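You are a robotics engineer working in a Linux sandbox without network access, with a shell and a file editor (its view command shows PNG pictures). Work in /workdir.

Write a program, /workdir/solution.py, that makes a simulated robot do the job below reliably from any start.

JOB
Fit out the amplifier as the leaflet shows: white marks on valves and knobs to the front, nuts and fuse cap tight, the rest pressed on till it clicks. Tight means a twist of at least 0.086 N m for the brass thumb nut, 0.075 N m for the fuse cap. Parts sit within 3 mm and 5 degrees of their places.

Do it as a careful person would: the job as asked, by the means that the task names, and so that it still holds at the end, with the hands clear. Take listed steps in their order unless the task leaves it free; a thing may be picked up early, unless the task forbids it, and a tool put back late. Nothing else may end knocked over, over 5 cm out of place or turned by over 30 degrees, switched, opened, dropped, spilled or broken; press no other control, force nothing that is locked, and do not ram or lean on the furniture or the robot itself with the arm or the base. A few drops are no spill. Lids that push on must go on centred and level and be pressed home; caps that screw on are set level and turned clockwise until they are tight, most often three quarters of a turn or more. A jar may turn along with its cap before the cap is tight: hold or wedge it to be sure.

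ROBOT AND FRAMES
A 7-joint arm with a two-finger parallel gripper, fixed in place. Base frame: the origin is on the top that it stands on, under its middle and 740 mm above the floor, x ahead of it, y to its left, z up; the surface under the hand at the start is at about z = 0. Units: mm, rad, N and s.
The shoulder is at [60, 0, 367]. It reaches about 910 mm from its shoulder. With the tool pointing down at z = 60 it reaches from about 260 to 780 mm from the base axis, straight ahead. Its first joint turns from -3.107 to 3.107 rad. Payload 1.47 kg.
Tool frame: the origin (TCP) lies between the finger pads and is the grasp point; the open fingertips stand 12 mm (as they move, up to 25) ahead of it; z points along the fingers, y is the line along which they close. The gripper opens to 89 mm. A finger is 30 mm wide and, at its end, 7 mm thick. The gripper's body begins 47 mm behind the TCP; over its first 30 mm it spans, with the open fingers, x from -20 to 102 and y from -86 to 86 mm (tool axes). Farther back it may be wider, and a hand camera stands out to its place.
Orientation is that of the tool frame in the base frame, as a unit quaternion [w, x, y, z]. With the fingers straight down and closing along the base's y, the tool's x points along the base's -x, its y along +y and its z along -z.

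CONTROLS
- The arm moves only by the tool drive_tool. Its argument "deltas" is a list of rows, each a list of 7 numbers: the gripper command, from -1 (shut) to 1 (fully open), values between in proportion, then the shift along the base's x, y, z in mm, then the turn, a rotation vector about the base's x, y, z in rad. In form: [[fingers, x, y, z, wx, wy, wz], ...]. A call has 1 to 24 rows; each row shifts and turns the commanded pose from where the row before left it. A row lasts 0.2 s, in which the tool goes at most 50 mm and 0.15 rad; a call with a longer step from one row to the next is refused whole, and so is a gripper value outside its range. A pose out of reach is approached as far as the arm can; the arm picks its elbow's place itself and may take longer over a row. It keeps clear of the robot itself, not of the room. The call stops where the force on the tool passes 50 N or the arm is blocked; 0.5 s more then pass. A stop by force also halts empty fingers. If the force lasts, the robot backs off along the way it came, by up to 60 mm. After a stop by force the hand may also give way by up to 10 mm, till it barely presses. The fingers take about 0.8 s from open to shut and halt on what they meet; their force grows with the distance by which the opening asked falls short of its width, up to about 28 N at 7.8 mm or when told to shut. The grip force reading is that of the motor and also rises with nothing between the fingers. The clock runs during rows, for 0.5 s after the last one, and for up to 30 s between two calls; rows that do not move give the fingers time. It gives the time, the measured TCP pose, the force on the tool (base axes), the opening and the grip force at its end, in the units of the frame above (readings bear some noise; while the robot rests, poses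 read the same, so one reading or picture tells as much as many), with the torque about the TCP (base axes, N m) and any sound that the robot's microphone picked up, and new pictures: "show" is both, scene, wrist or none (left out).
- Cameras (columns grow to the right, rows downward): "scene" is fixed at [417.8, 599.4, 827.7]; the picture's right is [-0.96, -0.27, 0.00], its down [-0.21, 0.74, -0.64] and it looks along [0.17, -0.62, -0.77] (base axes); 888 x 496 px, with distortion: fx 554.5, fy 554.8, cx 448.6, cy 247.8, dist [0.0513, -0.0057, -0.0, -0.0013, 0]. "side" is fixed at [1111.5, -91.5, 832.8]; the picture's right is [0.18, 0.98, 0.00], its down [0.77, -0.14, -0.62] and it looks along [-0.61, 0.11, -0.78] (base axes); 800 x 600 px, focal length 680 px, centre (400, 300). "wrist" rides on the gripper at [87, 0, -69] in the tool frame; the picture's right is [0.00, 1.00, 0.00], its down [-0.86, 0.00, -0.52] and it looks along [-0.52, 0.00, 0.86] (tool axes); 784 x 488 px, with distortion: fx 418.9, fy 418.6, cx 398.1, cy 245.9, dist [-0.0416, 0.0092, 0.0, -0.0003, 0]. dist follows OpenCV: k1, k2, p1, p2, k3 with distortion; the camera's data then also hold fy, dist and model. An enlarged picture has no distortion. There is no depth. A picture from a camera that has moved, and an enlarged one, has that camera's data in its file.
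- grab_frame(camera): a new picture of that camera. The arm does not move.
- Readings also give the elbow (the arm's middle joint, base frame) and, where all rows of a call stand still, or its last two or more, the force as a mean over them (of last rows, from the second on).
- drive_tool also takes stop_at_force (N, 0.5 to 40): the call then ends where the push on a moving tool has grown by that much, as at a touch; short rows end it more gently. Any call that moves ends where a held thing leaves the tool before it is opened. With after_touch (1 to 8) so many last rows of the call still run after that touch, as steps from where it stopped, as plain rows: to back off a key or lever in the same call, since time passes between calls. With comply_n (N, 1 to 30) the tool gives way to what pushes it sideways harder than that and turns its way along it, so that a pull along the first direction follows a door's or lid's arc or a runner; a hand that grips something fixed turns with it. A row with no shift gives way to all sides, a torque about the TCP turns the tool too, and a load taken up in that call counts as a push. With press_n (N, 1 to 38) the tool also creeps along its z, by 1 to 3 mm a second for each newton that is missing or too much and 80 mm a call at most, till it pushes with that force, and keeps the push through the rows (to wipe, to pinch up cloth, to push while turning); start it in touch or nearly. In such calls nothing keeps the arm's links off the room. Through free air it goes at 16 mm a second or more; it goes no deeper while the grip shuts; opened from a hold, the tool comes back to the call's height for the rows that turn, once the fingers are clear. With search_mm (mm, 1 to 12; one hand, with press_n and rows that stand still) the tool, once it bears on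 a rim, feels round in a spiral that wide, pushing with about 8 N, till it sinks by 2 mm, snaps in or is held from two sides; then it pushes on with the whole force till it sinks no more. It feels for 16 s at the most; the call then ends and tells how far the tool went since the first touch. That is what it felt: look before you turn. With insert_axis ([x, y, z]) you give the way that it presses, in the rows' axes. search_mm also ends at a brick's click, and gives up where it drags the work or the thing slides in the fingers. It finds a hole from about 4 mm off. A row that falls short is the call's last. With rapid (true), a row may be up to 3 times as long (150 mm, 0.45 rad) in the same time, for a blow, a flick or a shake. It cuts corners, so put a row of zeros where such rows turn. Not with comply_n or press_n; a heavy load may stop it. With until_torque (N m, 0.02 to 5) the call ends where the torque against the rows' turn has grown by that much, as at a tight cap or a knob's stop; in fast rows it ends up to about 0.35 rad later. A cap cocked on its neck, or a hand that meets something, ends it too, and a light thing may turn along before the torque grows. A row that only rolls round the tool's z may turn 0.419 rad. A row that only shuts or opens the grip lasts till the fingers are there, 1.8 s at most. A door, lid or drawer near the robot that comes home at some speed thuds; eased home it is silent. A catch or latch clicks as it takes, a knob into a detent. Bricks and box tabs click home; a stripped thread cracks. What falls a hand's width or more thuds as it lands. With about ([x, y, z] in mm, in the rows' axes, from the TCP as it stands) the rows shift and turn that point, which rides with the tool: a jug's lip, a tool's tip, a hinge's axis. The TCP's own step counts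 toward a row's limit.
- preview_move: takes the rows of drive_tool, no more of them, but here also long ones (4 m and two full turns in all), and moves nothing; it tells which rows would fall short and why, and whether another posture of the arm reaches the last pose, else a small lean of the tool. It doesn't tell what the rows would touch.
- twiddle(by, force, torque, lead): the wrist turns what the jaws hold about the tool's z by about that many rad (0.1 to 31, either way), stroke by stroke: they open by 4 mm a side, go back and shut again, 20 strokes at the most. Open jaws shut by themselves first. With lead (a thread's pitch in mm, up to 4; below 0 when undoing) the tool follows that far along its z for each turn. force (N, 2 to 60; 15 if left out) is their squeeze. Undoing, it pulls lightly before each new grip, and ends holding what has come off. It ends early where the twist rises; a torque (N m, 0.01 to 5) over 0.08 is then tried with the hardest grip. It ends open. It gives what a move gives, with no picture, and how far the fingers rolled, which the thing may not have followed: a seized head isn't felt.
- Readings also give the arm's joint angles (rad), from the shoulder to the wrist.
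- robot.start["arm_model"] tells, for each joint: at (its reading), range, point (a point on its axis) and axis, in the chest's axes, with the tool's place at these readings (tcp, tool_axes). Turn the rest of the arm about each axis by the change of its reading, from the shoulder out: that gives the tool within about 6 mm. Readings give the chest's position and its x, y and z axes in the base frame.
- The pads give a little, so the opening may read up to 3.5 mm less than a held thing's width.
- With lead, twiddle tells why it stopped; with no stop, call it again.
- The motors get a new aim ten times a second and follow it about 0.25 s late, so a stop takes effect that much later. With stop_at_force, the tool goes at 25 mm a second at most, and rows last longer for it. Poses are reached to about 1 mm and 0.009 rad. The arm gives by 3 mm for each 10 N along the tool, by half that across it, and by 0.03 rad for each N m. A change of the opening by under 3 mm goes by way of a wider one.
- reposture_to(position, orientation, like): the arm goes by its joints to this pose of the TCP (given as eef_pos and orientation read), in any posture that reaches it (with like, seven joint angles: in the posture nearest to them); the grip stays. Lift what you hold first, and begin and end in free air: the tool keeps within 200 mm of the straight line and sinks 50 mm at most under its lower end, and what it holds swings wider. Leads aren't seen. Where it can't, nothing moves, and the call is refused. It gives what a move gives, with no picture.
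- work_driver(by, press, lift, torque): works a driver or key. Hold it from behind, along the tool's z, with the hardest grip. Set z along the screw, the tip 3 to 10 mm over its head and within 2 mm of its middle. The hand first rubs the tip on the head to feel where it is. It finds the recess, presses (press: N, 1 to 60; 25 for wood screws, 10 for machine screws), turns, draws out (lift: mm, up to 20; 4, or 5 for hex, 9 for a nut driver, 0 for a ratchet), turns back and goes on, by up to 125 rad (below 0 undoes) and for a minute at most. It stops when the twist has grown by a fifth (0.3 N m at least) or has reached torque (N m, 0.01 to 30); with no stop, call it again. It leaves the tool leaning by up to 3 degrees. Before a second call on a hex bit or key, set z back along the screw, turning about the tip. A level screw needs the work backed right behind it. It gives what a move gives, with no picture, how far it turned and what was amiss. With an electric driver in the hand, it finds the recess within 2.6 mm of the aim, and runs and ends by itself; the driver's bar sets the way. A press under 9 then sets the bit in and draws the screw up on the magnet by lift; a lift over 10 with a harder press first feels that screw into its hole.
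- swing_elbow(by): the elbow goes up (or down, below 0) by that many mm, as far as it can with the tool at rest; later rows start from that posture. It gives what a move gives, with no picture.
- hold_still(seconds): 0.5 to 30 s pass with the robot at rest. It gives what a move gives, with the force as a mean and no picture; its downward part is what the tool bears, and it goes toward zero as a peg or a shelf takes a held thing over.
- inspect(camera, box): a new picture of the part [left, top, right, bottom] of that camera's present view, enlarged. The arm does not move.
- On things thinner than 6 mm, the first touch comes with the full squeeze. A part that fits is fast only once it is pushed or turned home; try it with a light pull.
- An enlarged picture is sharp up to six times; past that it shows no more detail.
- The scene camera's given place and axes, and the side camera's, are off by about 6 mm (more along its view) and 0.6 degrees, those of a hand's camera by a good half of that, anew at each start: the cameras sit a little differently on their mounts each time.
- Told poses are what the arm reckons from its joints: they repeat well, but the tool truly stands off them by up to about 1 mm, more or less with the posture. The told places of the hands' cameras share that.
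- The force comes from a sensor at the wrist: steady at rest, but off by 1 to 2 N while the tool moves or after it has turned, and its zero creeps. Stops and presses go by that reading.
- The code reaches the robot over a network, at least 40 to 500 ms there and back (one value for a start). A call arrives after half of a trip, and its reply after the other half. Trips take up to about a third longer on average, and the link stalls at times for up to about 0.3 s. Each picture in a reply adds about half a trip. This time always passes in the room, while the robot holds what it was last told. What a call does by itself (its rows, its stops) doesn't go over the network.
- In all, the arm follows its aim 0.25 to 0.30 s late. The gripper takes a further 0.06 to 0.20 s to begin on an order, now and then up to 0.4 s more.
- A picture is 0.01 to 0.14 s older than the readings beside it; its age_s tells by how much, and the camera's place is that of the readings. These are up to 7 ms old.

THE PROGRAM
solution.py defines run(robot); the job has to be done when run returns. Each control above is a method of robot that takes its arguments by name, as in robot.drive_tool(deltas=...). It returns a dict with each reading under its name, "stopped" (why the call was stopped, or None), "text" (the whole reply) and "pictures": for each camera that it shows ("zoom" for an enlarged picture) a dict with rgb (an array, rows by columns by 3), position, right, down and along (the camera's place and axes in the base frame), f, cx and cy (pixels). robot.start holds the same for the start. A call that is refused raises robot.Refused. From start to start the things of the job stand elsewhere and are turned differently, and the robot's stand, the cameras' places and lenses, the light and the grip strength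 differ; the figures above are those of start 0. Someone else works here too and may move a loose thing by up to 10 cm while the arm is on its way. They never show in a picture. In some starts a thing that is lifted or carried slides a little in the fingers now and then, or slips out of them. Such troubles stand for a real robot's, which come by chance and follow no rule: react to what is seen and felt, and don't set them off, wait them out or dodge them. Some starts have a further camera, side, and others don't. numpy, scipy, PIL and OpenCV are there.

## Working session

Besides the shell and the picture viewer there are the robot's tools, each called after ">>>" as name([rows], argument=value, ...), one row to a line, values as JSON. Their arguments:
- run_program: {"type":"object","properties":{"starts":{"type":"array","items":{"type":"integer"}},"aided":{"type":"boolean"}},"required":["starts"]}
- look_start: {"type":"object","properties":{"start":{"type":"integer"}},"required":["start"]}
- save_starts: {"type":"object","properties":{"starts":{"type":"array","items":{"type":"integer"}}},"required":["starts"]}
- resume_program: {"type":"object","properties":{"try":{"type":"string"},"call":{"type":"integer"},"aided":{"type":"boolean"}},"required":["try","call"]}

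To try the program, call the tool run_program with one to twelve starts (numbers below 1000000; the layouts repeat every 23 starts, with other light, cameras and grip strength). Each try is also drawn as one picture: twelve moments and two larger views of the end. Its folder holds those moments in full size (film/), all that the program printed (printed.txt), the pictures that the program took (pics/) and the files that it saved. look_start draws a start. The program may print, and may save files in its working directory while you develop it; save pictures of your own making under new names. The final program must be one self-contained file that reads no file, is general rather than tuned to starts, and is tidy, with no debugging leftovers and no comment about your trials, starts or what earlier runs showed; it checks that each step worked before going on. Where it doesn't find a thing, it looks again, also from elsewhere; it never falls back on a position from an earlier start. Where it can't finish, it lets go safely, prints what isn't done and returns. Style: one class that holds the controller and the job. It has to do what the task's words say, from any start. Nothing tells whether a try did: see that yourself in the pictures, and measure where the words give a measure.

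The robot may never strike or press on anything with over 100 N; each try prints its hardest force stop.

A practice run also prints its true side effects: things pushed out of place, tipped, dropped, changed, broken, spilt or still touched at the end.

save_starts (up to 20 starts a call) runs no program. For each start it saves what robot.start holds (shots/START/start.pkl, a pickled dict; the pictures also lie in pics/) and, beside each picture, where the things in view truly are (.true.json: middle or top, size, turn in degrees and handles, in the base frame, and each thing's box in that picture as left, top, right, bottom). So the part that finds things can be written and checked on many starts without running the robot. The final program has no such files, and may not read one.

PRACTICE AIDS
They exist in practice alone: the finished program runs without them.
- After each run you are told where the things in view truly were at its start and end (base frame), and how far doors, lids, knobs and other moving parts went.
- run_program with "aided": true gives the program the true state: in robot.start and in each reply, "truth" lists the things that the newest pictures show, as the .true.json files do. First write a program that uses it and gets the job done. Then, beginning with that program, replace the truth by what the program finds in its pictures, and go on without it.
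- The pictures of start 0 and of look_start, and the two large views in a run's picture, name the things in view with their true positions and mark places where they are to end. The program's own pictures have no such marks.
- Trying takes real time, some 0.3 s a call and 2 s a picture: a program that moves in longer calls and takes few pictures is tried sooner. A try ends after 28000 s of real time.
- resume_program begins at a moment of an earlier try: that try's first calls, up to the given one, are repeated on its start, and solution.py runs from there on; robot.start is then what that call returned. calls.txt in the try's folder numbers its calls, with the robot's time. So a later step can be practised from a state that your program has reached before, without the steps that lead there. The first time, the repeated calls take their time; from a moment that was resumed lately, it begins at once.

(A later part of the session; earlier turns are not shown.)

```bash
cd /workdir && sed -n 330,760p main.py
```

```text
    """The radius that a loose part surely takes up."""
    return kind.cup.radius if kind.cup else kind.radius + min(kind.half)


def standing(kind):
    """The shape of a loose part, with the cup that it stands in."""
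    if kind.cup:
        return shape_of(rims=kind.rims + kind.cup.rims, walls=kind.walls + kind.cup.walls)
    return kind


def digest(view, point):
    """The picture at 1.5 pixels to the mm round point, as edge directions and colours."""
    scale = min(1.0, 1.5 * np.linalg.norm(point - view.position) / view.f)
    rgb = cv2.resize(view.rgb, None, fx=scale, fy=scale, interpolation=cv2.INTER_AREA).astype("f4")
    mat = is_green(rgb)
    if mat.mean() > 0.05:
        rgb *= MAT_COLOUR / np.median(rgb[mat], axis=0)
    smooth = cv2.GaussianBlur(rgb, (0, 0), 0.8)
    down, across = np.gradient(smooth, axis=(0, 1))
    tensor = np.dstack([down ** 2 - across ** 2, -2 * across * down]).reshape(*mat.shape, 2, 3)
    power = cv2.GaussianBlur((down ** 2 + across ** 2).sum(axis=2), (0, 0), 1.5)
    edges = cv2.GaussianBlur(tensor.sum(axis=3), (0, 0), 1.5) / (power + 40)[..., None]
    red, green, blue = np.moveaxis(smooth, 2, 0) + 8
    grey = smooth.max(axis=2) + 8 < 1.3 * (smooth.min(axis=2) + 12)
    colours = {"grey": grey & (green > 70), "black": grey & (green < 160),
               "red": red > 1.5 * green, "maroon": red > 1.13 * green,
               "blue": (blue > 1.25 * green) & (blue > 1.4 * red),
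               "brass": (red > green) & (green > 0.67 * red) & (green > 1.1 * blue) | (red > 215)
               & (green > 215)}
    return Record(position=view.position, axes=view.axes, f=view.f * scale, edges=edges,
                  centre=(view.centre + 0.5) * scale - 0.5,
                  colours={name: mask.astype("f4") for name, mask in colours.items()})


def edge_match(shape, digested, origin, turn, shifts):
    """How well the picture's edges suit a shape at origin plus each of shifts."""
    points, directions = outline(shape, digested.position, origin, turn)
    dx, dy = unit(project(digested, points + directions) - project(digested, points)).T
    edges = np.nan_to_num(sample(digested.edges, project(digested, points + shifts[:, None])))
    return (edges * np.c_[dx * dx - dy * dy, 2 * dx * dy]).sum(axis=2).mean(axis=1)


def tint_match(kind, digested, origin, turn, shifts):
    """How well the picture's colours suit a part at origin plus each of shifts."""
    shares = []
    for colour, *rim in kind.tints:
        points = outline(shape_of([rim]), digested.position, origin, turn)[0] + shifts[:, None]
        shares.append(np.nan_to_num(sample(digested.colours[colour], project(digested, points))))
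    return np.prod([share.mean(axis=1) for share in shares], axis=0)


def likeness(kind, shape, digests, origin, turn, shifts=np.zeros((1, 3))):
    """Edges and colours together, as the two best pictures have them; 0.5 and more is a find."""
    scores = [edge_match(shape, digested, origin, turn, shifts)
              * (0.5 + 0.5 * tint_match(kind, digested, origin, turn, shifts))
              for digested in digests]
    return np.sort(scores, axis=0)[-2:].mean(axis=0)


def spot_parts(kind, views, digests, tiles, frame):
    """Parts of this kind that seem to stand on these tiles of the bench, with their scores."""
    shape = standing(kind)
    shifts = np.array(list(product(np.arange(-TILE, TILE + 1, 4) / 2, repeat=2)))
    shifts = np.c_[shifts, np.zeros(len(shifts))]
    turns = [frame * spin(angle) for angle in np.arange(0, np.pi if kind is COVER else 0.1, np.pi / 18)]
    for tile in tiles:
        tints = np.sort([tint_match(kind, each, tile, turns[0], shifts) for each in digests], axis=0)
        near = shifts[tints[-2:].mean(axis=0) > 0.3]
        if not len(near):
            continue
        scores = np.array([likeness(kind, shape, digests, tile, turn, near) for turn in turns])
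        turn, shift = np.unravel_index(scores.argmax(), scores.shape)
        if scores.max() < 0.3:
            continue
        origin, turn, _ = fit_pose(shape, views, tile + near[shift], turns[turn],
                                   [2, 2, 0, 0, 0, 0.1 * (kind is COVER)], reaches=(3, 2, 1.3))
        score = likeness(kind, shape, digests, origin, turn)[0]
        if kind in (LARGE_KNOB, SMALL_KNOB, FUSE_CAP):
            marks = [find_mark(kind, view, origin, turn) for view in views]
            angle, plain = sorted(marks, key=lambda mark: mark[1])[-2]
            if (plain > PLAIN_MARK) != (kind is not FUSE_CAP):
                continue
            turn = turn * spin(angle * (kind is not FUSE_CAP))
        yield Record(kind=kind, origin=origin, turn=turn, score=score, mark_seen=False)


def find_mark(kind, view, origin, turn):
    """The turn about the part's axis that brings its white mark onto the picture's, and how
    plainly the mark shows."""
    angles = np.radians(np.arange(-180, 180, 1.0))
    stripe = np.linspace(*(kind.mark or ((0, -4, kind.height), (0, -9, kind.height))), 6)
    spins = turn.as_matrix() @ Rot.from_rotvec(np.outer(angles, UP)).as_matrix()
    left, middle, right = (
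        np.nan_to_num(sample(view.smooth, project(
            view, origin + (stripe + [x, 0, 0]) @ spins.transpose(0, 2, 1))).min(axis=2)).mean(axis=1)
        for x in (-2.6, 0, 2.6))
    contrast = (middle - np.maximum(left, right)) / (middle + 20)
    if kind.cup:
        contrast *= -spins[:, :, 1] @ unit((view.position - origin) * [1, 1, 0]) > 0.45
    best = angles[contrast.argmax()]
    weights = np.maximum(contrast - contrast.max() / 2, 0) * (np.abs(wrap(angles - best)) < 0.5)
    return best + weights @ wrap(angles - best) / (weights.sum() + 1e-9), contrast.max()


def hull_points(kind):
    """Points round a part's foot and top, in its own frame."""
    ring = level(np.arange(16) * np.pi / 8)
    foot = np.vstack([kind.radius * ring + np.sign(ring.round(3)) * [*kind.half, 0], [0, 0, 0]])
    return np.vstack([foot, foot + kind.height * UP])


class Fitter:
    """The robot's controller and the job."""

    def __init__(self, robot):
        self.robot = robot
        self.reading = robot.start
        self.aim = self.pose()
        self.opening = FULL_OPENING
        self.sounds = []
        self.camera_error = np.zeros(6)
        self.mount = None
        self.origin, self.frame = None, None
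        self.loose, self.fitted, self.cups = [], [], []
        self.held = None

    # Moving

    def pose(self):
        w, x, y, z = self.reading["orientation"]
        return np.array(self.reading["eef_pos"], float), Rot.from_quat([x, y, z, w])

    def note(self, reading):
        self.reading = reading
        for line in reading["text"].splitlines():
            if line.startswith("heard"):
                self.sounds.append(line)

    def drive(self, steps, **options):
        """Runs steps of a shift and a turn each; False if they were stopped."""
        grip = float(np.clip(2 * self.opening / FULL_OPENING - 1, -1, 1))
        rows = [[grip, *map(float, step)] for step in steps]
        for first in range(0, len(rows), 24):
            self.note(self.robot.drive_tool(deltas=rows[first:first + 24], show="none", **options))
            if self.reading["stopped"]:
                break
        if self.held and self.reading["opening"] < self.held.width - 4.5:
            name, self.held = self.held.kind.name, None
            self.aim = self.pose()
            raise RuntimeError(f"the {name} slipped out of the fingers")
        return not self.reading["stopped"]

    def grip(self, opening):
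        self.opening = opening
        self.drive([STILL])

    @staticmethod
    def path(start, goal, stride):
        """Poses from start to goal that turn the wrist the way that it can go."""
        yaw = (wrap(bearing(goal[0]) - bearing(start[0]))
               + wrist_angle(*goal) - wrist_angle(*start))
        rest = (spin(-yaw) * goal[1] * start[1].inv()).as_rotvec()
        count = int(np.ceil(max(np.linalg.norm(goal[0] - start[0]) / stride,
                                (abs(yaw) + np.linalg.norm(rest)) / 0.145, 1)))
        return [(start[0] + share * (goal[0] - start[0]),
                 spin(share * yaw) * Rot.from_rotvec(share * rest) * start[1])
                for share in np.linspace(0, 1, count + 1)]

    def follow(self, poses, **options):
        """Goes from the present aim through these poses; False if the tool did not get there."""
        steps = [[*(b[0] - a[0]), *(b[1] * a[1].inv()).as_rotvec()]
                 for a, b in zip([self.aim] + poses, poses)]
        free = self.drive(steps, **options)
        self.aim, goal = self.pose(), poses[-1]
        if not free or np.linalg.norm(self.aim[0] - goal[0]) > 3:
            return False
        self.aim = (self.aim[0] + goal[0]) / 2, Rot.concatenate([self.aim[1], goal[1]]).mean()
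        return True

    def move(self, point, turn=None, stride=30.0, **options):
        goal = np.array(point, float), self.aim[1] if turn is None else turn
        return self.follow(self.path(self.aim, goal, stride)[1:], **options)

    def rise(self, height, stride=30.0):
        return self.move(self.aim[0] + height * UP, stride=stride)

    def safe_heights(self, poses):
        """Heights at which the hand and its load pass over everything along these poses."""
        body = hand_points(round(max(self.reading["opening"], self.opening)))
        if self.held:
            load = self.held.offset + self.held.tilt.apply(hull_points(self.held.kind))
            body = np.vstack([body, load])
        obstacles, heights = self.obstacles(), []
        for point, turn in poses:
            beside, above = self.gaps(point + turn.apply(body), obstacles)
            heights.append(point[2] + max(0, 15 - above[beside < 22].min()))
        heights = np.minimum(np.maximum.accumulate(heights),
                             np.maximum.accumulate(heights[::-1])[::-1])
        index = np.arange(len(poses))
        return (heights - 25 * np.abs(index[:, None] - index)).max(axis=1)

    def travel(self, point, turn):
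        """Goes to a pose, over whatever stands in the way."""
        self.lift_elbow()
        route = self.path(self.aim, (point, turn), 30)
        for _ in range(2):
            route = [(within_reach(np.r_[at[:2], height], facing), facing)
                     for (at, facing), height in zip(route, self.safe_heights(route))]
        crossing = [pose for leg in zip(route, route[1:]) for pose in self.path(*leg, 45)[1:]]
        arrived = ((np.linalg.norm(route[0][0] - self.aim[0]) < 1 or self.move(*route[0]))
                   and self.follow(crossing)
                   and (np.linalg.norm(route[-1][0] - point) < 1 or self.move(point, turn, 20)))
        if not arrived:
            raise RuntimeError("the arm was held up on its way")

    def lift_elbow(self):
        """Brings the elbow back on top if it has drifted to one side."""
        across = level(bearing(SHOULDER + wrist_place(*self.pose())) + np.pi / 2)
        if abs((self.reading["elbow"] - SHOULDER) @ across) > 80:
            self.note(self.robot.swing_elbow(by=200))
            self.aim = self.pose()

    def align(self, point, turn, lever=np.zeros(3)):
        """Corrects a pose until the point at lever on the tool stands true to it."""
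        for _ in range(5):
            at, facing = self.pose()
            miss = point + turn.apply(lever) - at - facing.apply(lever)
            twist = (turn * facing.inv()).as_rotvec()
            if np.linalg.norm(miss[:2]) < 0.4 and abs(miss[2]) < 0.8 and np.linalg.norm(twist) < 0.015:
                break
            self.move(point, turn, 4)

    def raise_elbow(self, point, turn):
        x, y, z, w = turn.as_quat()
        like = np.array(ELBOW_UP) + [bearing(point), 0, 0, 0, 0, 0, -wrist_angle(point, turn)]
        self.note(self.robot.reposture_to(position=list(map(float, point)), like=like.tolist(),
                                          orientation=[float(w), float(x), float(y), float(z)]))
        self.aim = self.pose()

    # Looking

    def view_of(self, picture):
        """A picture with its camera, put right by what is known of the camera's mount."""
        left, _, right = np.linalg.svd([picture["right"], picture["down"], picture["along"]])
        view = Record(rgb=picture["rgb"], f=picture["f"], told=(picture["position"], left @ right),
                      centre=np.array([picture["cx"], picture["cy"]]))
        view.light = cv2.GaussianBlur((view.rgb.astype("f4") / 255) ** 2.2, (0, 0), 1.0)
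        view.smooth = 255 * view.light ** (1 / 2.2)
        return self.remount(view, self.camera_error)

    @staticmethod
    def remount(view, error):
        position, axes = view.told
        view.position = position + error[:3] @ axes
        view.axes = Rot.from_rotvec(error[3:]).as_matrix() @ axes
        return view

    def read_mount(self):
        """Notes where the wrist camera sits on the tool, and its lens."""
        view = self.view_of(self.robot.grab_frame(camera="wrist")["pictures"]["wrist"])
        point, turn = self.pose()
        self.mount = Record(position=turn.inv().apply(view.position - point), f=view.f,
                            axes=turn.inv().apply(view.axes), centre=view.centre,
                            size=np.array(view.rgb.shape[1::-1]))

    def vantage(self, target, yaw, lean, distance):
        """The tool's pose that has target in the middle of the wrist picture."""
        turn = downward(yaw, lean)
        return target - turn.apply(self.mount.position + distance * self.mount.axes[2]), turn

    def look(self, points):
        """An enlarged wrist picture of the region round these points."""
        point, turn = self.pose()
        pixels = project(self.mount, turn.inv().apply(np.array(points) - point))
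        low, high = pixels.min(axis=0) - 8, pixels.max(axis=0) + 8
        half = min(0.5, max(*((high - low) / self.mount.size / 2), 1 / 12)) * self.mount.size
        middle = np.clip((low + high) / 2, half, self.mount.size - half)
        box = [int(round(edge)) for edge in (*(middle - half), *(middle + half))]
        return self.view_of(self.robot.inspect(camera="wrist", box=box)["pictures"]["zoom"])

    # The chassis

    def on_chassis(self, *points):
        return self.origin + self.frame.apply(np.squeeze(points))

    def front(self):
        return self.frame.as_rotvec()[2] - np.pi / 2

    def likely_spots(self):
        """Where the fixed cameras show something large on a green mat, then the bench at large."""
        for name, picture in self.robot.start["pictures"].items():
            green = is_green(cv2.blur(picture["rgb"], (3, 3))).astype(np.uint8)
            count, labels, stats, _ = cv2.connectedComponentsWithStats(green)
            if name == "wrist" or count < 2:
                continue
            areas = stats[1:, cv2.CC_STAT_AREA]
            mat = np.isin(labels, 1 + np.flatnonzero(areas > areas.max() / 6)).astype(np.uint8)
            hull = cv2.fillConvexPoly(0 * mat, cv2.convexHull(cv2.findNonZero(mat)), 1)
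            middle = cv2.minMaxLoc(cv2.distanceTransform(hull & ~mat, cv2.DIST_L2, 5))[3]
            yield on_plane(self.view_of(picture), np.array(middle), PLATE_HEIGHT)
        for radius, angle in product((450, 650), (0, -0.5, 0.5, -1.0, 1.0)):
            yield radius * level(np.float64(angle))

    def spot_sockets(self, view, spot):
        """Sets the chassis frame from the row of four sockets, if the picture shows it."""
        match, points = socket_matches(view, spot, 0.0, 220, 0.5, np.radians([0, 11, 22, 34]))
        peaks = points[(match > 0.6) & (match == cv2.dilate(match, np.ones((41, 41))))]
        for left, right in product(peaks, peaks):
            length = np.linalg.norm(right - left)
            if abs(length / np.ptp(SOCKET_X) - 1) > 0.1:
                continue
            middle, frame = (left + right) / 2, spin(np.arctan2(*(right - left)[1::-1]))
            row = middle + np.outer(SOCKET_X, right - left) / np.ptp(SOCKET_X)
            ahead, behind = (np.mean(sample(view.smooth, project(view, middle + frame.apply(
                list(product((-12, 0, 12), (y - 5, y + 5), [0]))))[None])) for y in (-45, 62))
            if behind < ahead and np.linalg.norm(row[:, None] - peaks, axis=2).min(axis=1).max() < 4:
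                self.origin, self.frame = middle - SOCKET_TOP * UP, frame
                return True
        return False

    def find_chassis(self):
        point, _ = self.pose()
        self.move(within_reach(np.r_[point[:2], max(point[2], 350)], self.aim[1]))
        for spot in self.likely_spots():
            spot[2] = MAT_THICKNESS + PLATE_HEIGHT + SOCKET_TOP
            yaw = bearing(spot)
            point, turn = self.vantage(spot - 50 * level(yaw), yaw, 0.25, 370)
            point = within_reach(point, turn)
            try:
                self.raise_elbow(point, turn)
            except self.robot.Refused:
                self.move(point, turn)
            if self.spot_sockets(self.look(spot + 150 * level(np.arange(8) * np.pi / 4)), spot):
                return
        raise RuntimeError("the amplifier was not found")

    def sight_sockets(self, view):
        """(view, place in the row, pixel) for each socket that the picture shows."""
        for x in SOCKET_X:
            match, points = socket_matches(view, self.on_chassis([x, 0, SOCKET_TOP]),
                                           self.front(), 27, 0.25)
            if match.max() > 0.72:
                peak = np.maximum(match - 0.9 * match.max(), 0)
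                yield view, x, project(view, np.tensordot(peak, points, 2) / peak.sum())

    def adjust(self, sightings):
        """Solves for the chassis frame and the camera's mount; returns each sighting's misfit."""
        def misses(values):
            row = spin(values[9]) * self.frame
            gaps = [on_plane(self.remount(view, values[:6]), pixel, values[8] + SOCKET_TOP)
                    - values[6:9] - row.apply([x, 0, 0]) for view, x, pixel in sightings]
            return np.r_[np.array(gaps)[:, :2].ravel(), values[:3] * 0.05, values[3:6] * 30]

        fit = least_squares(misses, np.r_[self.camera_error, self.origin, 0], x_scale="jac",
                            loss="soft_l1", f_scale=0.3)
        self.camera_error, self.origin = fit.x[:6], fit.x[6:9]
        self.frame = spin(fit.x[9]) * self.frame
        return np.linalg.norm(fit.fun[:-6].reshape(-1, 2), axis=1)

    def calibrate(self):
        """Looks at the sockets from several sides."""
        sightings = []
        row = [[x, y, SOCKET_TOP] for x in (-108, 108) for y in (-18, 18)]
        stations = [(0, -2.4, 0.1), (0, -1.6, 0.45), (-60, -0.8, 0.1), (-105, 0, 0),
                    (0, 0, 0.5), (105, 0, 0), (0, 0, -0.1), (-30, 1.3, 0.2)]
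        for x, yaw, lean in stations:
            pose = self.vantage(self.on_chassis([x, 0, SOCKET_TOP]), self.front() + yaw, lean,
                                205 + 40 * lean)
            if reachable(*pose):
                self.travel(*pose)
                sightings += self.sight_sockets(self.look(self.on_chassis(*row)))
        if len(sightings) >= 10:
            sightings = [each for each, miss in zip(sightings, self.adjust(sightings)) if miss < 1]
        if len(sightings) < 10 or self.adjust(sightings).mean() > 0.8:
            raise RuntimeError("the amplifier could not be measured")

    # The loose parts

    def viewpoints(self, target, distance):
        """Poses that look down on target, the steepest first, each from a new place."""
        eyes = []
        for lean, aside in product((PLUMB_LEAN, 0.4, 0.25, 0.1, -0.05), (0, -100, 100)):
            spot = target + aside * level(bearing(target) + np.pi / 2)
            yaw = bearing(spot)
            point, turn = self.vantage(spot - 55 * level(yaw), yaw, lean, distance)
            eye = point + turn.apply(self.mount.position)
            if reachable(point, turn) and all(np.linalg.norm(eye - other) > 80 for other in eyes):
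                eyes.append(eye)
                yield point, turn

    def side_of(self, point):
        return np.sign((point - self.origin) @ self.frame.apply([1, 0, 0]))

    def scan(self, side, first):
        """What seems to stand on this side of the chassis, seen from three viewpoints."""
        middle = self.on_chassis([side * 260, -10, -PLATE_HEIGHT])
        corners = middle + self.frame.apply(list(product((-200, 200), (-170, 170), [0])))
        views = []
        self.opening = FULL_OPENING
        for pose in (list(self.viewpoints(middle, 380)) * 3)[first:first + 3]:
            self.travel(*pose)
            views.append(self.look(corners))
        digests = [digest(view, middle) for view in views]
        steps = np.arange(-520, 521, TILE)
        tiles = np.array(list(product(steps, steps, [-PLATE_HEIGHT])))
        x, y, _ = self.frame.inv().apply(tiles).T
        beside = (side * x > -TILE / 2) & (side * x < 470) & (np.abs(y + 15) < 200)
        tiles = self.origin + tiles[beside & ((np.abs(x) > 115) | (np.abs(y - 8) > 80))]
        return [part for kind in LEAFLET if self.count(kind, self.fitted) < len(kind.seats)
                for part in spot_parts(kind, views, digests, tiles, self.frame)]

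    @staticmethod
    def count(kind, parts):
        return sum(part.kind is kind for part in parts)

    def survey(self, sides):
        """Finds the parts that are still loose; looks from elsewhere while any is missing."""
        found = [part for part in self.loose if self.side_of(part.origin) not in sides]
        for first in (0, 3, 6):
            for side in sides:
                found += self.scan(side, first)
            self.loose = []
            for part in sorted(found, key=lambda part: -part.score):
                free = all(np.linalg.norm(part.origin - other.origin) > footprint(part.kind)
                           + footprint(other.kind) - 2 for other in self.loose)
                wanted = self.count(part.kind, self.loose + self.fitted) < len(part.kind.seats)
                if free and wanted and part.score > LIKELY:
                    self.loose.append(part)
            if len(self.loose + self.fitted) == sum(len(kind.seats) for kind in LEAFLET):
                return
```

```bash
cd /workdir && sed -n 760,1200p main.py; cat rig.py
```

```text
                return
            sides = (1, -1)

    def look_at(self, kind, origin, turn, margin=8):
        points = hull_points(kind)
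        return self.look(origin + turn.apply(points + margin * unit(points - points.mean(axis=0))))

    def sight(self, part):
        """Puts a loose part's place right from close by; False if it is not there."""
        kind, shape = part.kind, standing(part.kind)
        view = self.look_at(kind, part.origin, part.turn, 14)
        digests = [digest(view, part.origin)]
        shifts = np.array(list(product(range(-5, 6), range(-5, 6), [0])))
        scores = likeness(kind, shape, digests, part.origin, part.turn, shifts)
        origin, turn, _ = fit_pose(shape, [view], part.origin + shifts[scores.argmax()], part.turn,
                                   [1.5, 1.5, 0, 0, 0, 0.05 * (kind is COVER)])
        if likeness(kind, shape, digests, origin, turn)[0] < 0.4:
            return False
        part.origin, part.turn = origin, turn
        if kind.mark:
            angle, plain = find_mark(kind, view, origin, turn)
            part.mark_seen = plain > PLAIN_MARK
            part.turn = turn * spin(angle * part.mark_seen)
        return True

    # Planning

    def obstacles(self, without=None):
        """Rows of x, y, half length, half width, corner radius, top and yaw, in the base frame."""
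        yaw = self.frame.as_rotvec()[2]
        rows = [(*self.on_chassis([x, y, 0])[:2], *size, self.origin[2] + top, yaw)
                for x, y, *size, top in FIXTURES]
        rows += [(*origin[:2], 0, 0, cup.radius, origin[2] + cup.top, 0) for origin, cup in self.cups]
        rows += [(*part.origin[:2], *part.kind.half, part.kind.radius,
                  part.origin[2] + part.kind.height, part.turn.as_rotvec()[2])
                 for part in self.loose + self.fitted if part is not without]
        return np.array(rows)

    @staticmethod
    def gaps(points, obstacles):
        """How far each point is beside, and how far above, each obstacle."""
        x, y, length, width, radius, top, yaw = obstacles.T
        dx, dy, cos, sin = points[:, :1] - x, points[:, 1:2] - y, np.cos(yaw), np.sin(yaw)
        beside = np.hypot(np.maximum(np.abs(dx * cos + dy * sin) - length, 0),
                          np.maximum(np.abs(dy * cos - dx * sin) - width, 0)) - radius
        return beside, points[:, 2:] - top

    def clearance(self, pose, opening, obstacles):
        """The room round the hand; heights are known better, so they count threefold."""
        beside, above = self.gaps(pose[0] + pose[1].apply(hand_points(round(opening))), obstacles)
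        return np.maximum(beside, 3 * above).min()

    def hindrance(self, pose, opening, obstacles):
        """What speaks against working at this pose and rising from it."""
        raised = pose[0] + 100 * UP, pose[1]
        if not (reachable(*pose) and reachable(*raised)):
            return np.inf
        room = self.clearance(pose, opening, obstacles)
        return (1000 * (room < 3) + 4 * max(0, 12 - room) + 0.1 * max(0, 30 - room)
                + 0.3 * max(0, 25 - min(spare_reach(*pose), spare_reach(*raised))))

    @staticmethod
    def grasp_pose(kind, origin, yaw, lean, width):
        """The tool's pose with the part's axis between the pads."""
        turn = downward(yaw, lean)
        across = np.clip(-20 * np.sin(lean), -9, 9)
        height = max(kind.tips, 2.5 + (16 - abs(across)) * abs(np.sin(lean)))
        return origin + height * UP - turn.apply([across, 0, fingertip(width)]), turn

    @staticmethod
    def in_hand(pose, origin, turn):
        """A part's offset and tilt in the frame of the tool at this pose."""
        return pose[1].inv().apply(origin - pose[0]), pose[1].inv() * turn

    @staticmethod
    def bringing(offset, tilt, origin, turn):
        """The tool's pose that brings a part, held like this, to origin and turn."""
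        facing = turn * tilt.inv()
        return origin - facing.apply(offset), facing

    def best_seating(self, kind, offset, tilt, width, seat, obstacles):
        """The cost of the best way to set a part, held like this, on its seat, and its turn there."""
        options = []
        liked = self.stroke_range(kind, seat)[1] if kind.thread else self.front()
        for angle in np.arange(0, 6.28, 7 if kind.mark else np.pi if kind is COVER else np.pi / 18):
            turn = self.frame * spin(angle)
            pose = self.bringing(offset, tilt, seat, turn)
            cost = (100 if kind.thread else 1) * abs(wrap(heading(pose[1]) - liked))
            options.append((cost + self.hindrance(pose, width + 8, obstacles), turn))
        return min(options, key=lambda option: option[0])

    def best_grasp(self, part, seat):
        """The way to take the part that suits both where it stands and its seat."""
        kind, obstacles = part.kind, self.obstacles(without=part)
        facing = part.turn.as_rotvec()[2] - np.pi / 2
        if kind is COVER:
            sides = [(facing + i * np.pi / 2, 54 if i % 2 else 70, 5 * (i % 2)) for i in range(4)]
        elif kind.mark:
            span = 0.9 if kind.cup else np.pi
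            sides = [(facing + turn, kind.width, 8 * abs(turn))
                     for turn in np.arange(-span, span + 0.01, 0.15)]
        else:
            sides = [(self.front() + turn, kind.width, abs(turn))
                     for turn in np.radians(np.arange(-180, 180, 10))]
        ways = []
        for (yaw, width, cost), lean in product(sides, np.radians([0, 7, 14, 20, 28, 36, 45])):
            pose = self.grasp_pose(kind, part.origin, yaw, lean, width)
            opening = min(FULL_OPENING, max(width, 2 * kind.radius) + 12)
            cost += (300 if kind.thread else 60) * lean + self.hindrance(pose, opening, obstacles)
            ways.append(Record(pose=pose, yaw=yaw, lean=lean, width=width, opening=opening, cost=cost))
        ways.sort(key=lambda way: way.cost)
        best, seatings = None, {}
        for way in ways:
            if way.cost > 1000 or best and way.cost > best.cost:
                break
            key = way.lean, way.yaw if kind.mark or kind is COVER else None
            if key not in seatings:
                hold = self.in_hand(way.pose, part.origin, part.turn)
                seatings[key] = self.best_seating(kind, *hold, way.width, seat, obstacles)[0]
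            way.cost += seatings[key]
            if way.cost < (best.cost if best else 1000):
                best = way
        if not best:
            raise RuntimeError(f"there is no room to take the {kind.name}")
        return best

    # Taking

    def approach(self, part, seat):
        """Brings the open fingers over a loose part; returns the grasp, or None if it has gone."""
        for _ in range(6):
            way = self.best_grasp(part, seat)
            planned = part.turn
            self.opening = way.opening
            self.travel(way.pose[0] + (part.kind.height + 15 - part.kind.tips) * UP, way.pose[1])
            if not self.sight(part):
                return None
            turned = (part.turn * planned.inv()).as_rotvec()[2]
            if not part.kind.mark or part.mark_seen and abs(turned) < 0.2:
                way.pose = self.grasp_pose(part.kind, part.origin, way.yaw + turned, way.lean, way.width)
                return way
            if not part.mark_seen:
                part.turn = spin(2.0) * part.turn
        raise RuntimeError(f"the mark on the {part.kind.name} was not found")

    def take(self, kind, seat):
        """Picks up the loose part of this kind that stands nearest to the seat."""
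        parts = [part for part in self.loose if part.kind is kind]
        if not parts:
            raise RuntimeError(f"no {kind.name} was found")
        part = min(parts, key=lambda part: np.linalg.norm(part.origin - seat))
        way = self.approach(part, seat)
        if not way:
            raise RuntimeError(f"the {kind.name} is no longer where it was")
        self.move(np.r_[way.pose[0][:2], self.aim[0][2]], way.pose[1])
        if not self.move(*way.pose, 5, stop_at_force=4):
            raise RuntimeError(f"the fingers met something on the way down to the {kind.name}")
        if not self.sight(part):
            raise RuntimeError(f"the {kind.name} is no longer where it was")
        self.align(*self.grasp_pose(kind, part.origin, heading(way.pose[1]), way.lean, way.width))
        self.grip(0)
        if abs(self.reading["opening"] - way.width + 1) > 3:
            raise RuntimeError(f"the fingers did not close on the {kind.name}")
        part.width = self.reading["opening"]
        part.offset, part.tilt = self.in_hand(self.pose(), part.origin, part.turn)
        part.offset[1] = 0
        self.loose = [other for other in self.loose if other is not part]
        self.cups += [(part.origin, kind.cup)] if kind.cup else []
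        self.held = part
        self.rise(22, 5)
        self.measure_hold()

    def measure_hold(self):
        """Finds from a picture how the held part sits in the fingers."""
        part, kind = self.held, self.held.kind
        point, facing = pose = self.pose()
        origin, turn = point + facing.apply(part.offset), facing * part.tilt
        view = self.look_at(kind, origin, turn)
        origin, turn, share = fit_pose(kind, [view], origin, turn,
                                       [1, 0.4, 0.3, 0.004, 0.02, 0.005 * (kind is COVER)],
                                       facing.as_matrix().T)
        if kind.mark:
            angle, plain = find_mark(kind, view, origin, turn)
            turn = turn * spin(angle * (plain > PLAIN_MARK))
        part.offset, part.tilt = self.in_hand(pose, origin, turn)
        return share

    # Fitting

    def foot(self):
        """Where the held part's origin is now."""
        point, facing = self.pose()
        return point + facing.apply(self.held.offset)

    def hover(self, seat):
        """Carries the held part to just over its seat; returns the turn that it is to have."""
        part, obstacles = self.held, self.obstacles()
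        cost, turn = self.best_seating(part.kind, part.offset, part.tilt, part.width, seat, obstacles)
        if cost > 1000:
            raise RuntimeError(f"there is no room to set the {part.kind.name} down")
        beside, above = self.gaps(seat + turn.apply(hull_points(part.kind)[:17]), obstacles)
        over = seat + (8 - above[beside < 1].min()) * UP
        self.travel(*self.bringing(part.offset, part.tilt, over, turn))
        self.measure_hold()
        self.move(*self.bringing(part.offset, part.tilt, over - 3 * UP, turn), 4)
        return turn

    def lower(self, seat, turn, force):
        """Lowers the held part onto its seat until it meets this force."""
        pose = self.bringing(self.held.offset, self.held.tilt, seat - (3 + 0.3 * force) * UP, turn)
        self.move(*pose, 1.5, stop_at_force=force)
        return self.foot()[2] - seat[2]

    def insert(self, seat, turn):
        """Brings the held part's foot into its seat."""
        part, kind = self.held, self.held.kind
        mouth = kind.entry - kind.rest
        pose = self.bringing(part.offset, part.tilt, seat + (mouth + 3) * UP, turn)
        if self.aim[0][2] > pose[0][2] + 4:
            self.align(np.r_[pose[0][:2], self.aim[0][2]], pose[1], part.offset)
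            if not self.move(*pose, 5, stop_at_force=4):
                raise RuntimeError(f"the {kind.name} met something over its seat")
        self.align(*pose, part.offset)
        if self.lower(seat, turn, 4) > mouth - 1.5:
            self.drive([STILL] * 2, press_n=8, search_mm=3, insert_axis=[0, 0, -1])
            self.aim = self.pose()
            if self.foot()[2] - seat[2] > mouth - 1.5:
                raise RuntimeError(f"the {kind.name} does not go into its seat")

    def press_home(self, seat, turn, heard):
        """Pushes the held part down until it clicks."""
        for force in (8, 16, 24, 30):
            if any("snap" in sound for sound in self.sounds[heard:]):
                return
            self.move(self.aim[0] - (self.foot()[2] - seat[2] + 3 + 0.3 * force) * UP, stride=1.5,
                      stop_at_force=force)
        if not any("snap" in sound for sound in self.sounds[heard:]):
            raise RuntimeError(f"the {self.held.kind.name} did not click")

    def release(self):
        """Lets go without pushing the part sideways."""
        part, self.held = self.held, None
        if np.linalg.norm(self.reading["force"][:2]) > 2.5:
            self.drive([STILL] * 2, comply_n=1)
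            self.aim = self.pose()
        self.grip(min(FULL_OPENING, part.width + 8))

    def stroke_range(self, kind, seat):
        """The widest span of yaws through which the hand can turn a part on its seat."""
        obstacles, spans = self.obstacles(), [[]]
        for yaw in bearing(seat) + np.arange(-2.6, 2.61, 0.05):
            pose = self.grasp_pose(kind, seat, yaw, 0, kind.width)
            if self.clearance(pose, kind.width + 6, obstacles) > 4:
                spans[-1].append(yaw)
            else:
                spans.append([])
        span = max(spans, key=len)
        if len(span) < 8:
            raise RuntimeError(f"there is no room to turn the {kind.name}")
        return span[0], span[-1]

    def yaw(self):
        point, turn = self.pose()
        return bearing(point) + wrist_angle(point, turn)

    def roll(self, angle, step=0.4, **options):
        """Turns the upright tool about its own axis; False if that was stopped."""
        count = int(np.ceil(abs(angle) / step + 1e-9))
        free = self.drive([[0, 0, 0, 0, 0, angle / count]] * count, **options)
        self.aim = self.pose()
        return free

    def tighten(self, thread, last, rest_twist):
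        """Turns on in small steps; True once the twist is high enough."""
        twists = []
        while self.yaw() > last + 0.03:
            self.roll(-0.05)
            twists.append(self.reading["moment"][2] - rest_twist)
            if len(twists) >= 2 and np.mean(twists[-2:]) > thread.aim:
                return True
            if len(twists) >= 16 and np.mean(twists[-8:]) > 1.25 * thread.tight > 0.8 * np.mean(
                    twists[-16:-8]) > thread.tight * 0.9:
                return True
            if len(twists) >= 8 and np.mean(twists[-4:]) < 0.03:
                break
        return False

    def screw_on(self, seat):
        """Turns the held part down its thread, stroke by stroke, until it is tight."""
        kind, thread, width = self.held.kind, self.held.kind.thread, self.held.width
        last, first = self.stroke_range(kind, seat)
        height, turned, snug = self.foot()[2] - seat[2], 0.0, False
        if self.pose()[1].apply(UP)[2] < -0.998 and last + 0.1 < self.yaw() < first + 0.3:
            turned = self.yaw()
            self.roll(last - turned, 0.25, press_n=3, until_torque=0.05)
            turned -= self.yaw()
        self.held = None
        while turned < 2 * np.pi * (height + 2.5) / thread.pitch:
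            self.grip(width + 6)
            self.roll(first - self.yaw())
            left = max(0, height - turned * thread.pitch / (2 * np.pi))
            pose = self.grasp_pose(kind, seat + left * UP, first, 0, kind.width)
            self.move(*pose)
            self.align(*pose)
            rest_twist = self.reading["moment"][2]
            self.grip(0 if snug else width - 3)
            if abs(self.reading["opening"] - width) > 2.5:
                raise RuntimeError(f"the {kind.name} is not on its thread")
            if snug:
                if self.tighten(thread, last, rest_twist):
                    self.grip(width + 7)
                    return
                snug = self.reading["moment"][2] - rest_twist > 0.04
            else:
                press = {"press_n": 3} if turned < 2.5 else {}
                snug = not self.roll(last - first, 0.4 if left > 1 else 0.25, until_torque=0.05, **press)
            turned += first - self.yaw()
        raise RuntimeError(f"the {kind.name} does not get tight")

    def check_seat(self, kind, seat, turn):
        """Looks whether the part sits at its place."""
        self.rise(kind.height + 12 - kind.tips, 8)
        view = self.look_at(kind, seat, turn)
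        digests = [digest(view, seat)]
        shifts = np.outer(np.arange(-3, 16), UP)
        scores = edge_match(kind, digests[0], seat, turn, shifts)
        origin, turn, share = fit_pose(kind, [view], seat + shifts[scores.argmax()], turn,
                                       [0.3, 0.3, 2, 0, 0, 0])
        angle = find_mark(kind, view, origin, turn)[0] if kind.mark else 0.0
        return origin - seat, angle, share, scores.max()

    def fit(self, kind, seat):
        self.take(kind, seat)
        turn, heard = self.hover(seat), len(self.sounds)
        self.insert(seat, turn)
        if kind.thread:
            self.screw_on(seat)
        else:
            if kind not in (COVER, FUSE):
                self.press_home(seat, turn, heard)
            self.release()
        self.fitted.append(Record(kind=kind, origin=seat, turn=self.frame))
        self.check_seat(kind, seat, turn)

    def run(self):
        self.read_mount()
        self.find_chassis()
        self.calibrate()
        self.survey((1, -1))
        for kind in LEAFLET:
            for x, y in kind.seats:
                for _ in range(3):
                    try:
                        self.fit(kind, self.on_chassis([x, y, kind.rest]))
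                        break
                    except RuntimeError as trouble:
                        print(trouble)
                        if self.held:
                            return
                        self.hold_on()
                        self.survey((self.side_of(self.aim[0]),))
                else:
                    return
        self.travel(self.on_chassis([0, -60, 220]), downward(self.front()))

    def hold_on(self):
        self.grip(max(self.opening, self.reading["opening"] + 10))
        self.rise(60, 10)


def run(robot):
    Fitter(robot).run()
from main import *
import pickle,time,os
np.set_printoptions(precision=2,suppress=True,linewidth=200)
NAMES={'transformer cover':COVER,'long fuse':FUSE,'brass thumb nut':NUT,'blue can capacitor':CAPACITOR,'small valve':SMALL_VALVE,'large valve':LARGE_VALVE,'valve guard':GUARD,'fuse cap':FUSE_CAP,'red lamp lens':LENS,'large volume knob':LARGE_KNOB,'small input knob':SMALL_KNOB}
SHORT=dict(zip([k.name for k in LEAFLET],'cov nut cap sv lv gu fu fc le lk sk'.split()))
def true_part(t):
    k=NAMES[t['name']]
    return Record(kind=k,origin=np.array([*t['centre'][:2],12.]),turn=spin(wrap(np.radians(t['yaw']))))
def things(r):
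    T=r.get('truth') or []
    return T['things'] if isinstance(T,dict) else T
class Spy:
    def __init__(s,robot): s.robot=robot; s.start=robot.start; s.Refused=robot.Refused; s.n=0; s.last=robot.start; s.log=open('trace.txt','w'); s.where=''; s.wall=-999
    def __getattr__(s,name):
        def call(**kw):
            s.n+=1; r=s.last=getattr(s.robot,name)(**kw)
            if name not in('inspect','grab_frame'):
                d=np.array(kw.get('deltas',[[0]*7])); o={k:v for k,v in kw.items() if k not in('deltas','show')}
                extra=[l for l in r['text'].split('\n') if l.startswith(('heard','stopped','out of','felt','the '))]
                print(s.n,s.where,'t',r['time'],'n',len(d),'g %.2f'%d[0,0],d[:,1:].sum(0),o,'p',r['eef_pos'],'F',r['force'],'M',r['moment'],'op',r['opening'],r['grasp_force'],'el',r.get('elbow'),name,'q7',r['joint angles'][6],extra,file=s.log,flush=True)
                e=r['elbow']; s.wall=max(s.wall,-(e[0]+e[1])*.7071)
                for l in extra:
                    if l.startswith(('heard','out of','the ')) or l.startswith('stopped') and 'changed by as much' not in l and 'torque' not in l: print('      #',s.n,'t',r['time'],l[:200])
            return r
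        return call
class Rig(Fitter):
    def __init__(s,robot):
        super().__init__(Spy(robot)); s.count_=0; s.kind='x'; s.stack=[]; s.seen=[]
        for name in 'find_chassis calibrate scan sight take measure_hold hover insert lower press_home release screw_on tighten check_seat approach align travel'.split(): s.wrap(name)
    def wrap(s,name):
        fn=getattr(s,name)
        def call(*a,**k):
            s.stack.append(name); s.robot.where='/'.join(s.stack)
            try: r=fn(*a,**k)
            finally: s.stack.pop(); s.robot.where='/'.join(s.stack)
            h=getattr(s,'after_'+name,None)
            if h: h(r,*a)
            return r
        setattr(s,name,call)
    def t(s): return '[%d t%.0f]'%(s.robot.n,s.reading['time'])
    def fit(s,kind,seat):
        s.kind=SHORT[kind.name]; print(s.t(),'==',kind.name,s.loc(seat)); return super().fit(kind,seat)
    def survey(s,sides):
        super().survey(sides); print(s.t(),'survey',sides,' '.join('%s(%.0f,%.0f %.2f)'%(SHORT[p.kind.name],*s.loc(p.origin)[:2],p.score) for p in s.loose))
    def after_calibrate(s,r): print(s.t(),'cal',s.camera_error[:3],np.degrees(s.camera_error[3:]),s.origin,'%.2f'%np.degrees(s.front()))
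    def adjust(s,S):
        r=super().adjust(S); print('  BA',len(S),'%.2f %.2f'%(r.mean(),r.max())); return r
    def after_approach(s,w,part,seat):
        if w: print('   grasp',s.loc(part.origin),'turn %.1f'%np.degrees((part.turn*s.frame.inv()).as_rotvec()[2]),'yaw %.0f lean %.0f cost %.0f'%(np.degrees(w.yaw),np.degrees(w.lean),w.cost))
    def nearest(s,kind,c):
        T=[t for t in things(s.robot.last) if NAMES.get(t['name']) is kind]
        return min(T,key=lambda t:np.linalg.norm(np.array(t['centre'])-c)) if T else None
    def after_measure_hold(s,r):
        p=s.held; P,R=s.pose(); turn=R*p.tilt; c=s.foot()+turn.apply(UP)*p.kind.height/2; t=s.nearest(p.kind,c)
        print('   hold',p.offset,'tilt',np.degrees((p.tilt*Rot.from_rotvec([np.pi,0,0])).as_euler('zyx')),'op',s.reading['opening'],'fit',np.array(r),*(('true-est',R.inv().apply(t['centre']-c),'yaw %.1f'%np.degrees(wrap(np.radians(t['yaw'])-turn.as_euler('ZYX')[0]))) if t else ()))
    def after_lower(s,r,*a): print('   lower %.1f'%r,'xy',(s.foot()-a[0])[:2],s.reading['force'])
    def after_press_home(s,r,seat,*a): print('   pressed',s.foot()-seat,s.reading['force'])
    def after_tighten(s,r,*a): print(s.t(),'  tighten',r,s.reading['moment'][2]-a[2])
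    def after_check_seat(s,r,kind,seat,turn):
        t=s.nearest(kind,seat+UP*kind.height/2); print(s.t(),'  seat',r,t and (t['centre'],t['yaw']))
    def look(s,points):
        v=super().look(points); r=s.robot.last; s.count_+=1
        pic=dict(r['pictures']['zoom']); pic['rgb']=cv2.imencode('.png',pic['rgb'][:,:,::-1])[1]
        pic.update(p=s.reading['eef_pos'],q=s.reading['orientation'],opening=s.reading['opening'],joints=s.reading['joint angles'],truth=r.get('truth'),time=r.get('time'),error=s.camera_error,origin=s.origin,frame=s.frame,mount=s.mount,call=s.robot.n,
            held=s.held and (s.held.kind.name,s.held.offset,s.held.tilt))
        pickle.dump(pic,open(f'{s.count_:03d}_{s.kind}_{s.stack[-1] if s.stack else "x"}.pkl','wb'))
        for t in things(r):
            if t['name'] in NAMES:
                k=NAMES[t['name']]; c=np.array(t['centre'])
                known=[p.origin for p in s.loose+s.fitted if p.kind is k]+([s.foot()] if s.held and s.held.kind is k else [])
                if s.loose and known and min(np.linalg.norm((c-o)[:2]) for o in known)>5 and not(s.held and s.held.kind is k) and (t['name'],tuple(c)) not in s.seen:
                    s.seen.append((t['name'],tuple(c))); print('   !! ELSEWHERE',s.t(),s.stack,{q:t[q] for q in t if q not in('box','size')},s.loc(c))
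        return v
    def loc(s,p): return s.frame.inv().apply(np.array(p)-s.origin)
def load(n):
    c=pickle.load(open(n,'rb'))
    if c['rgb'].ndim<3: c['rgb']=cv2.imdecode(c['rgb'],1)[:,:,::-1].copy()
    return c
```

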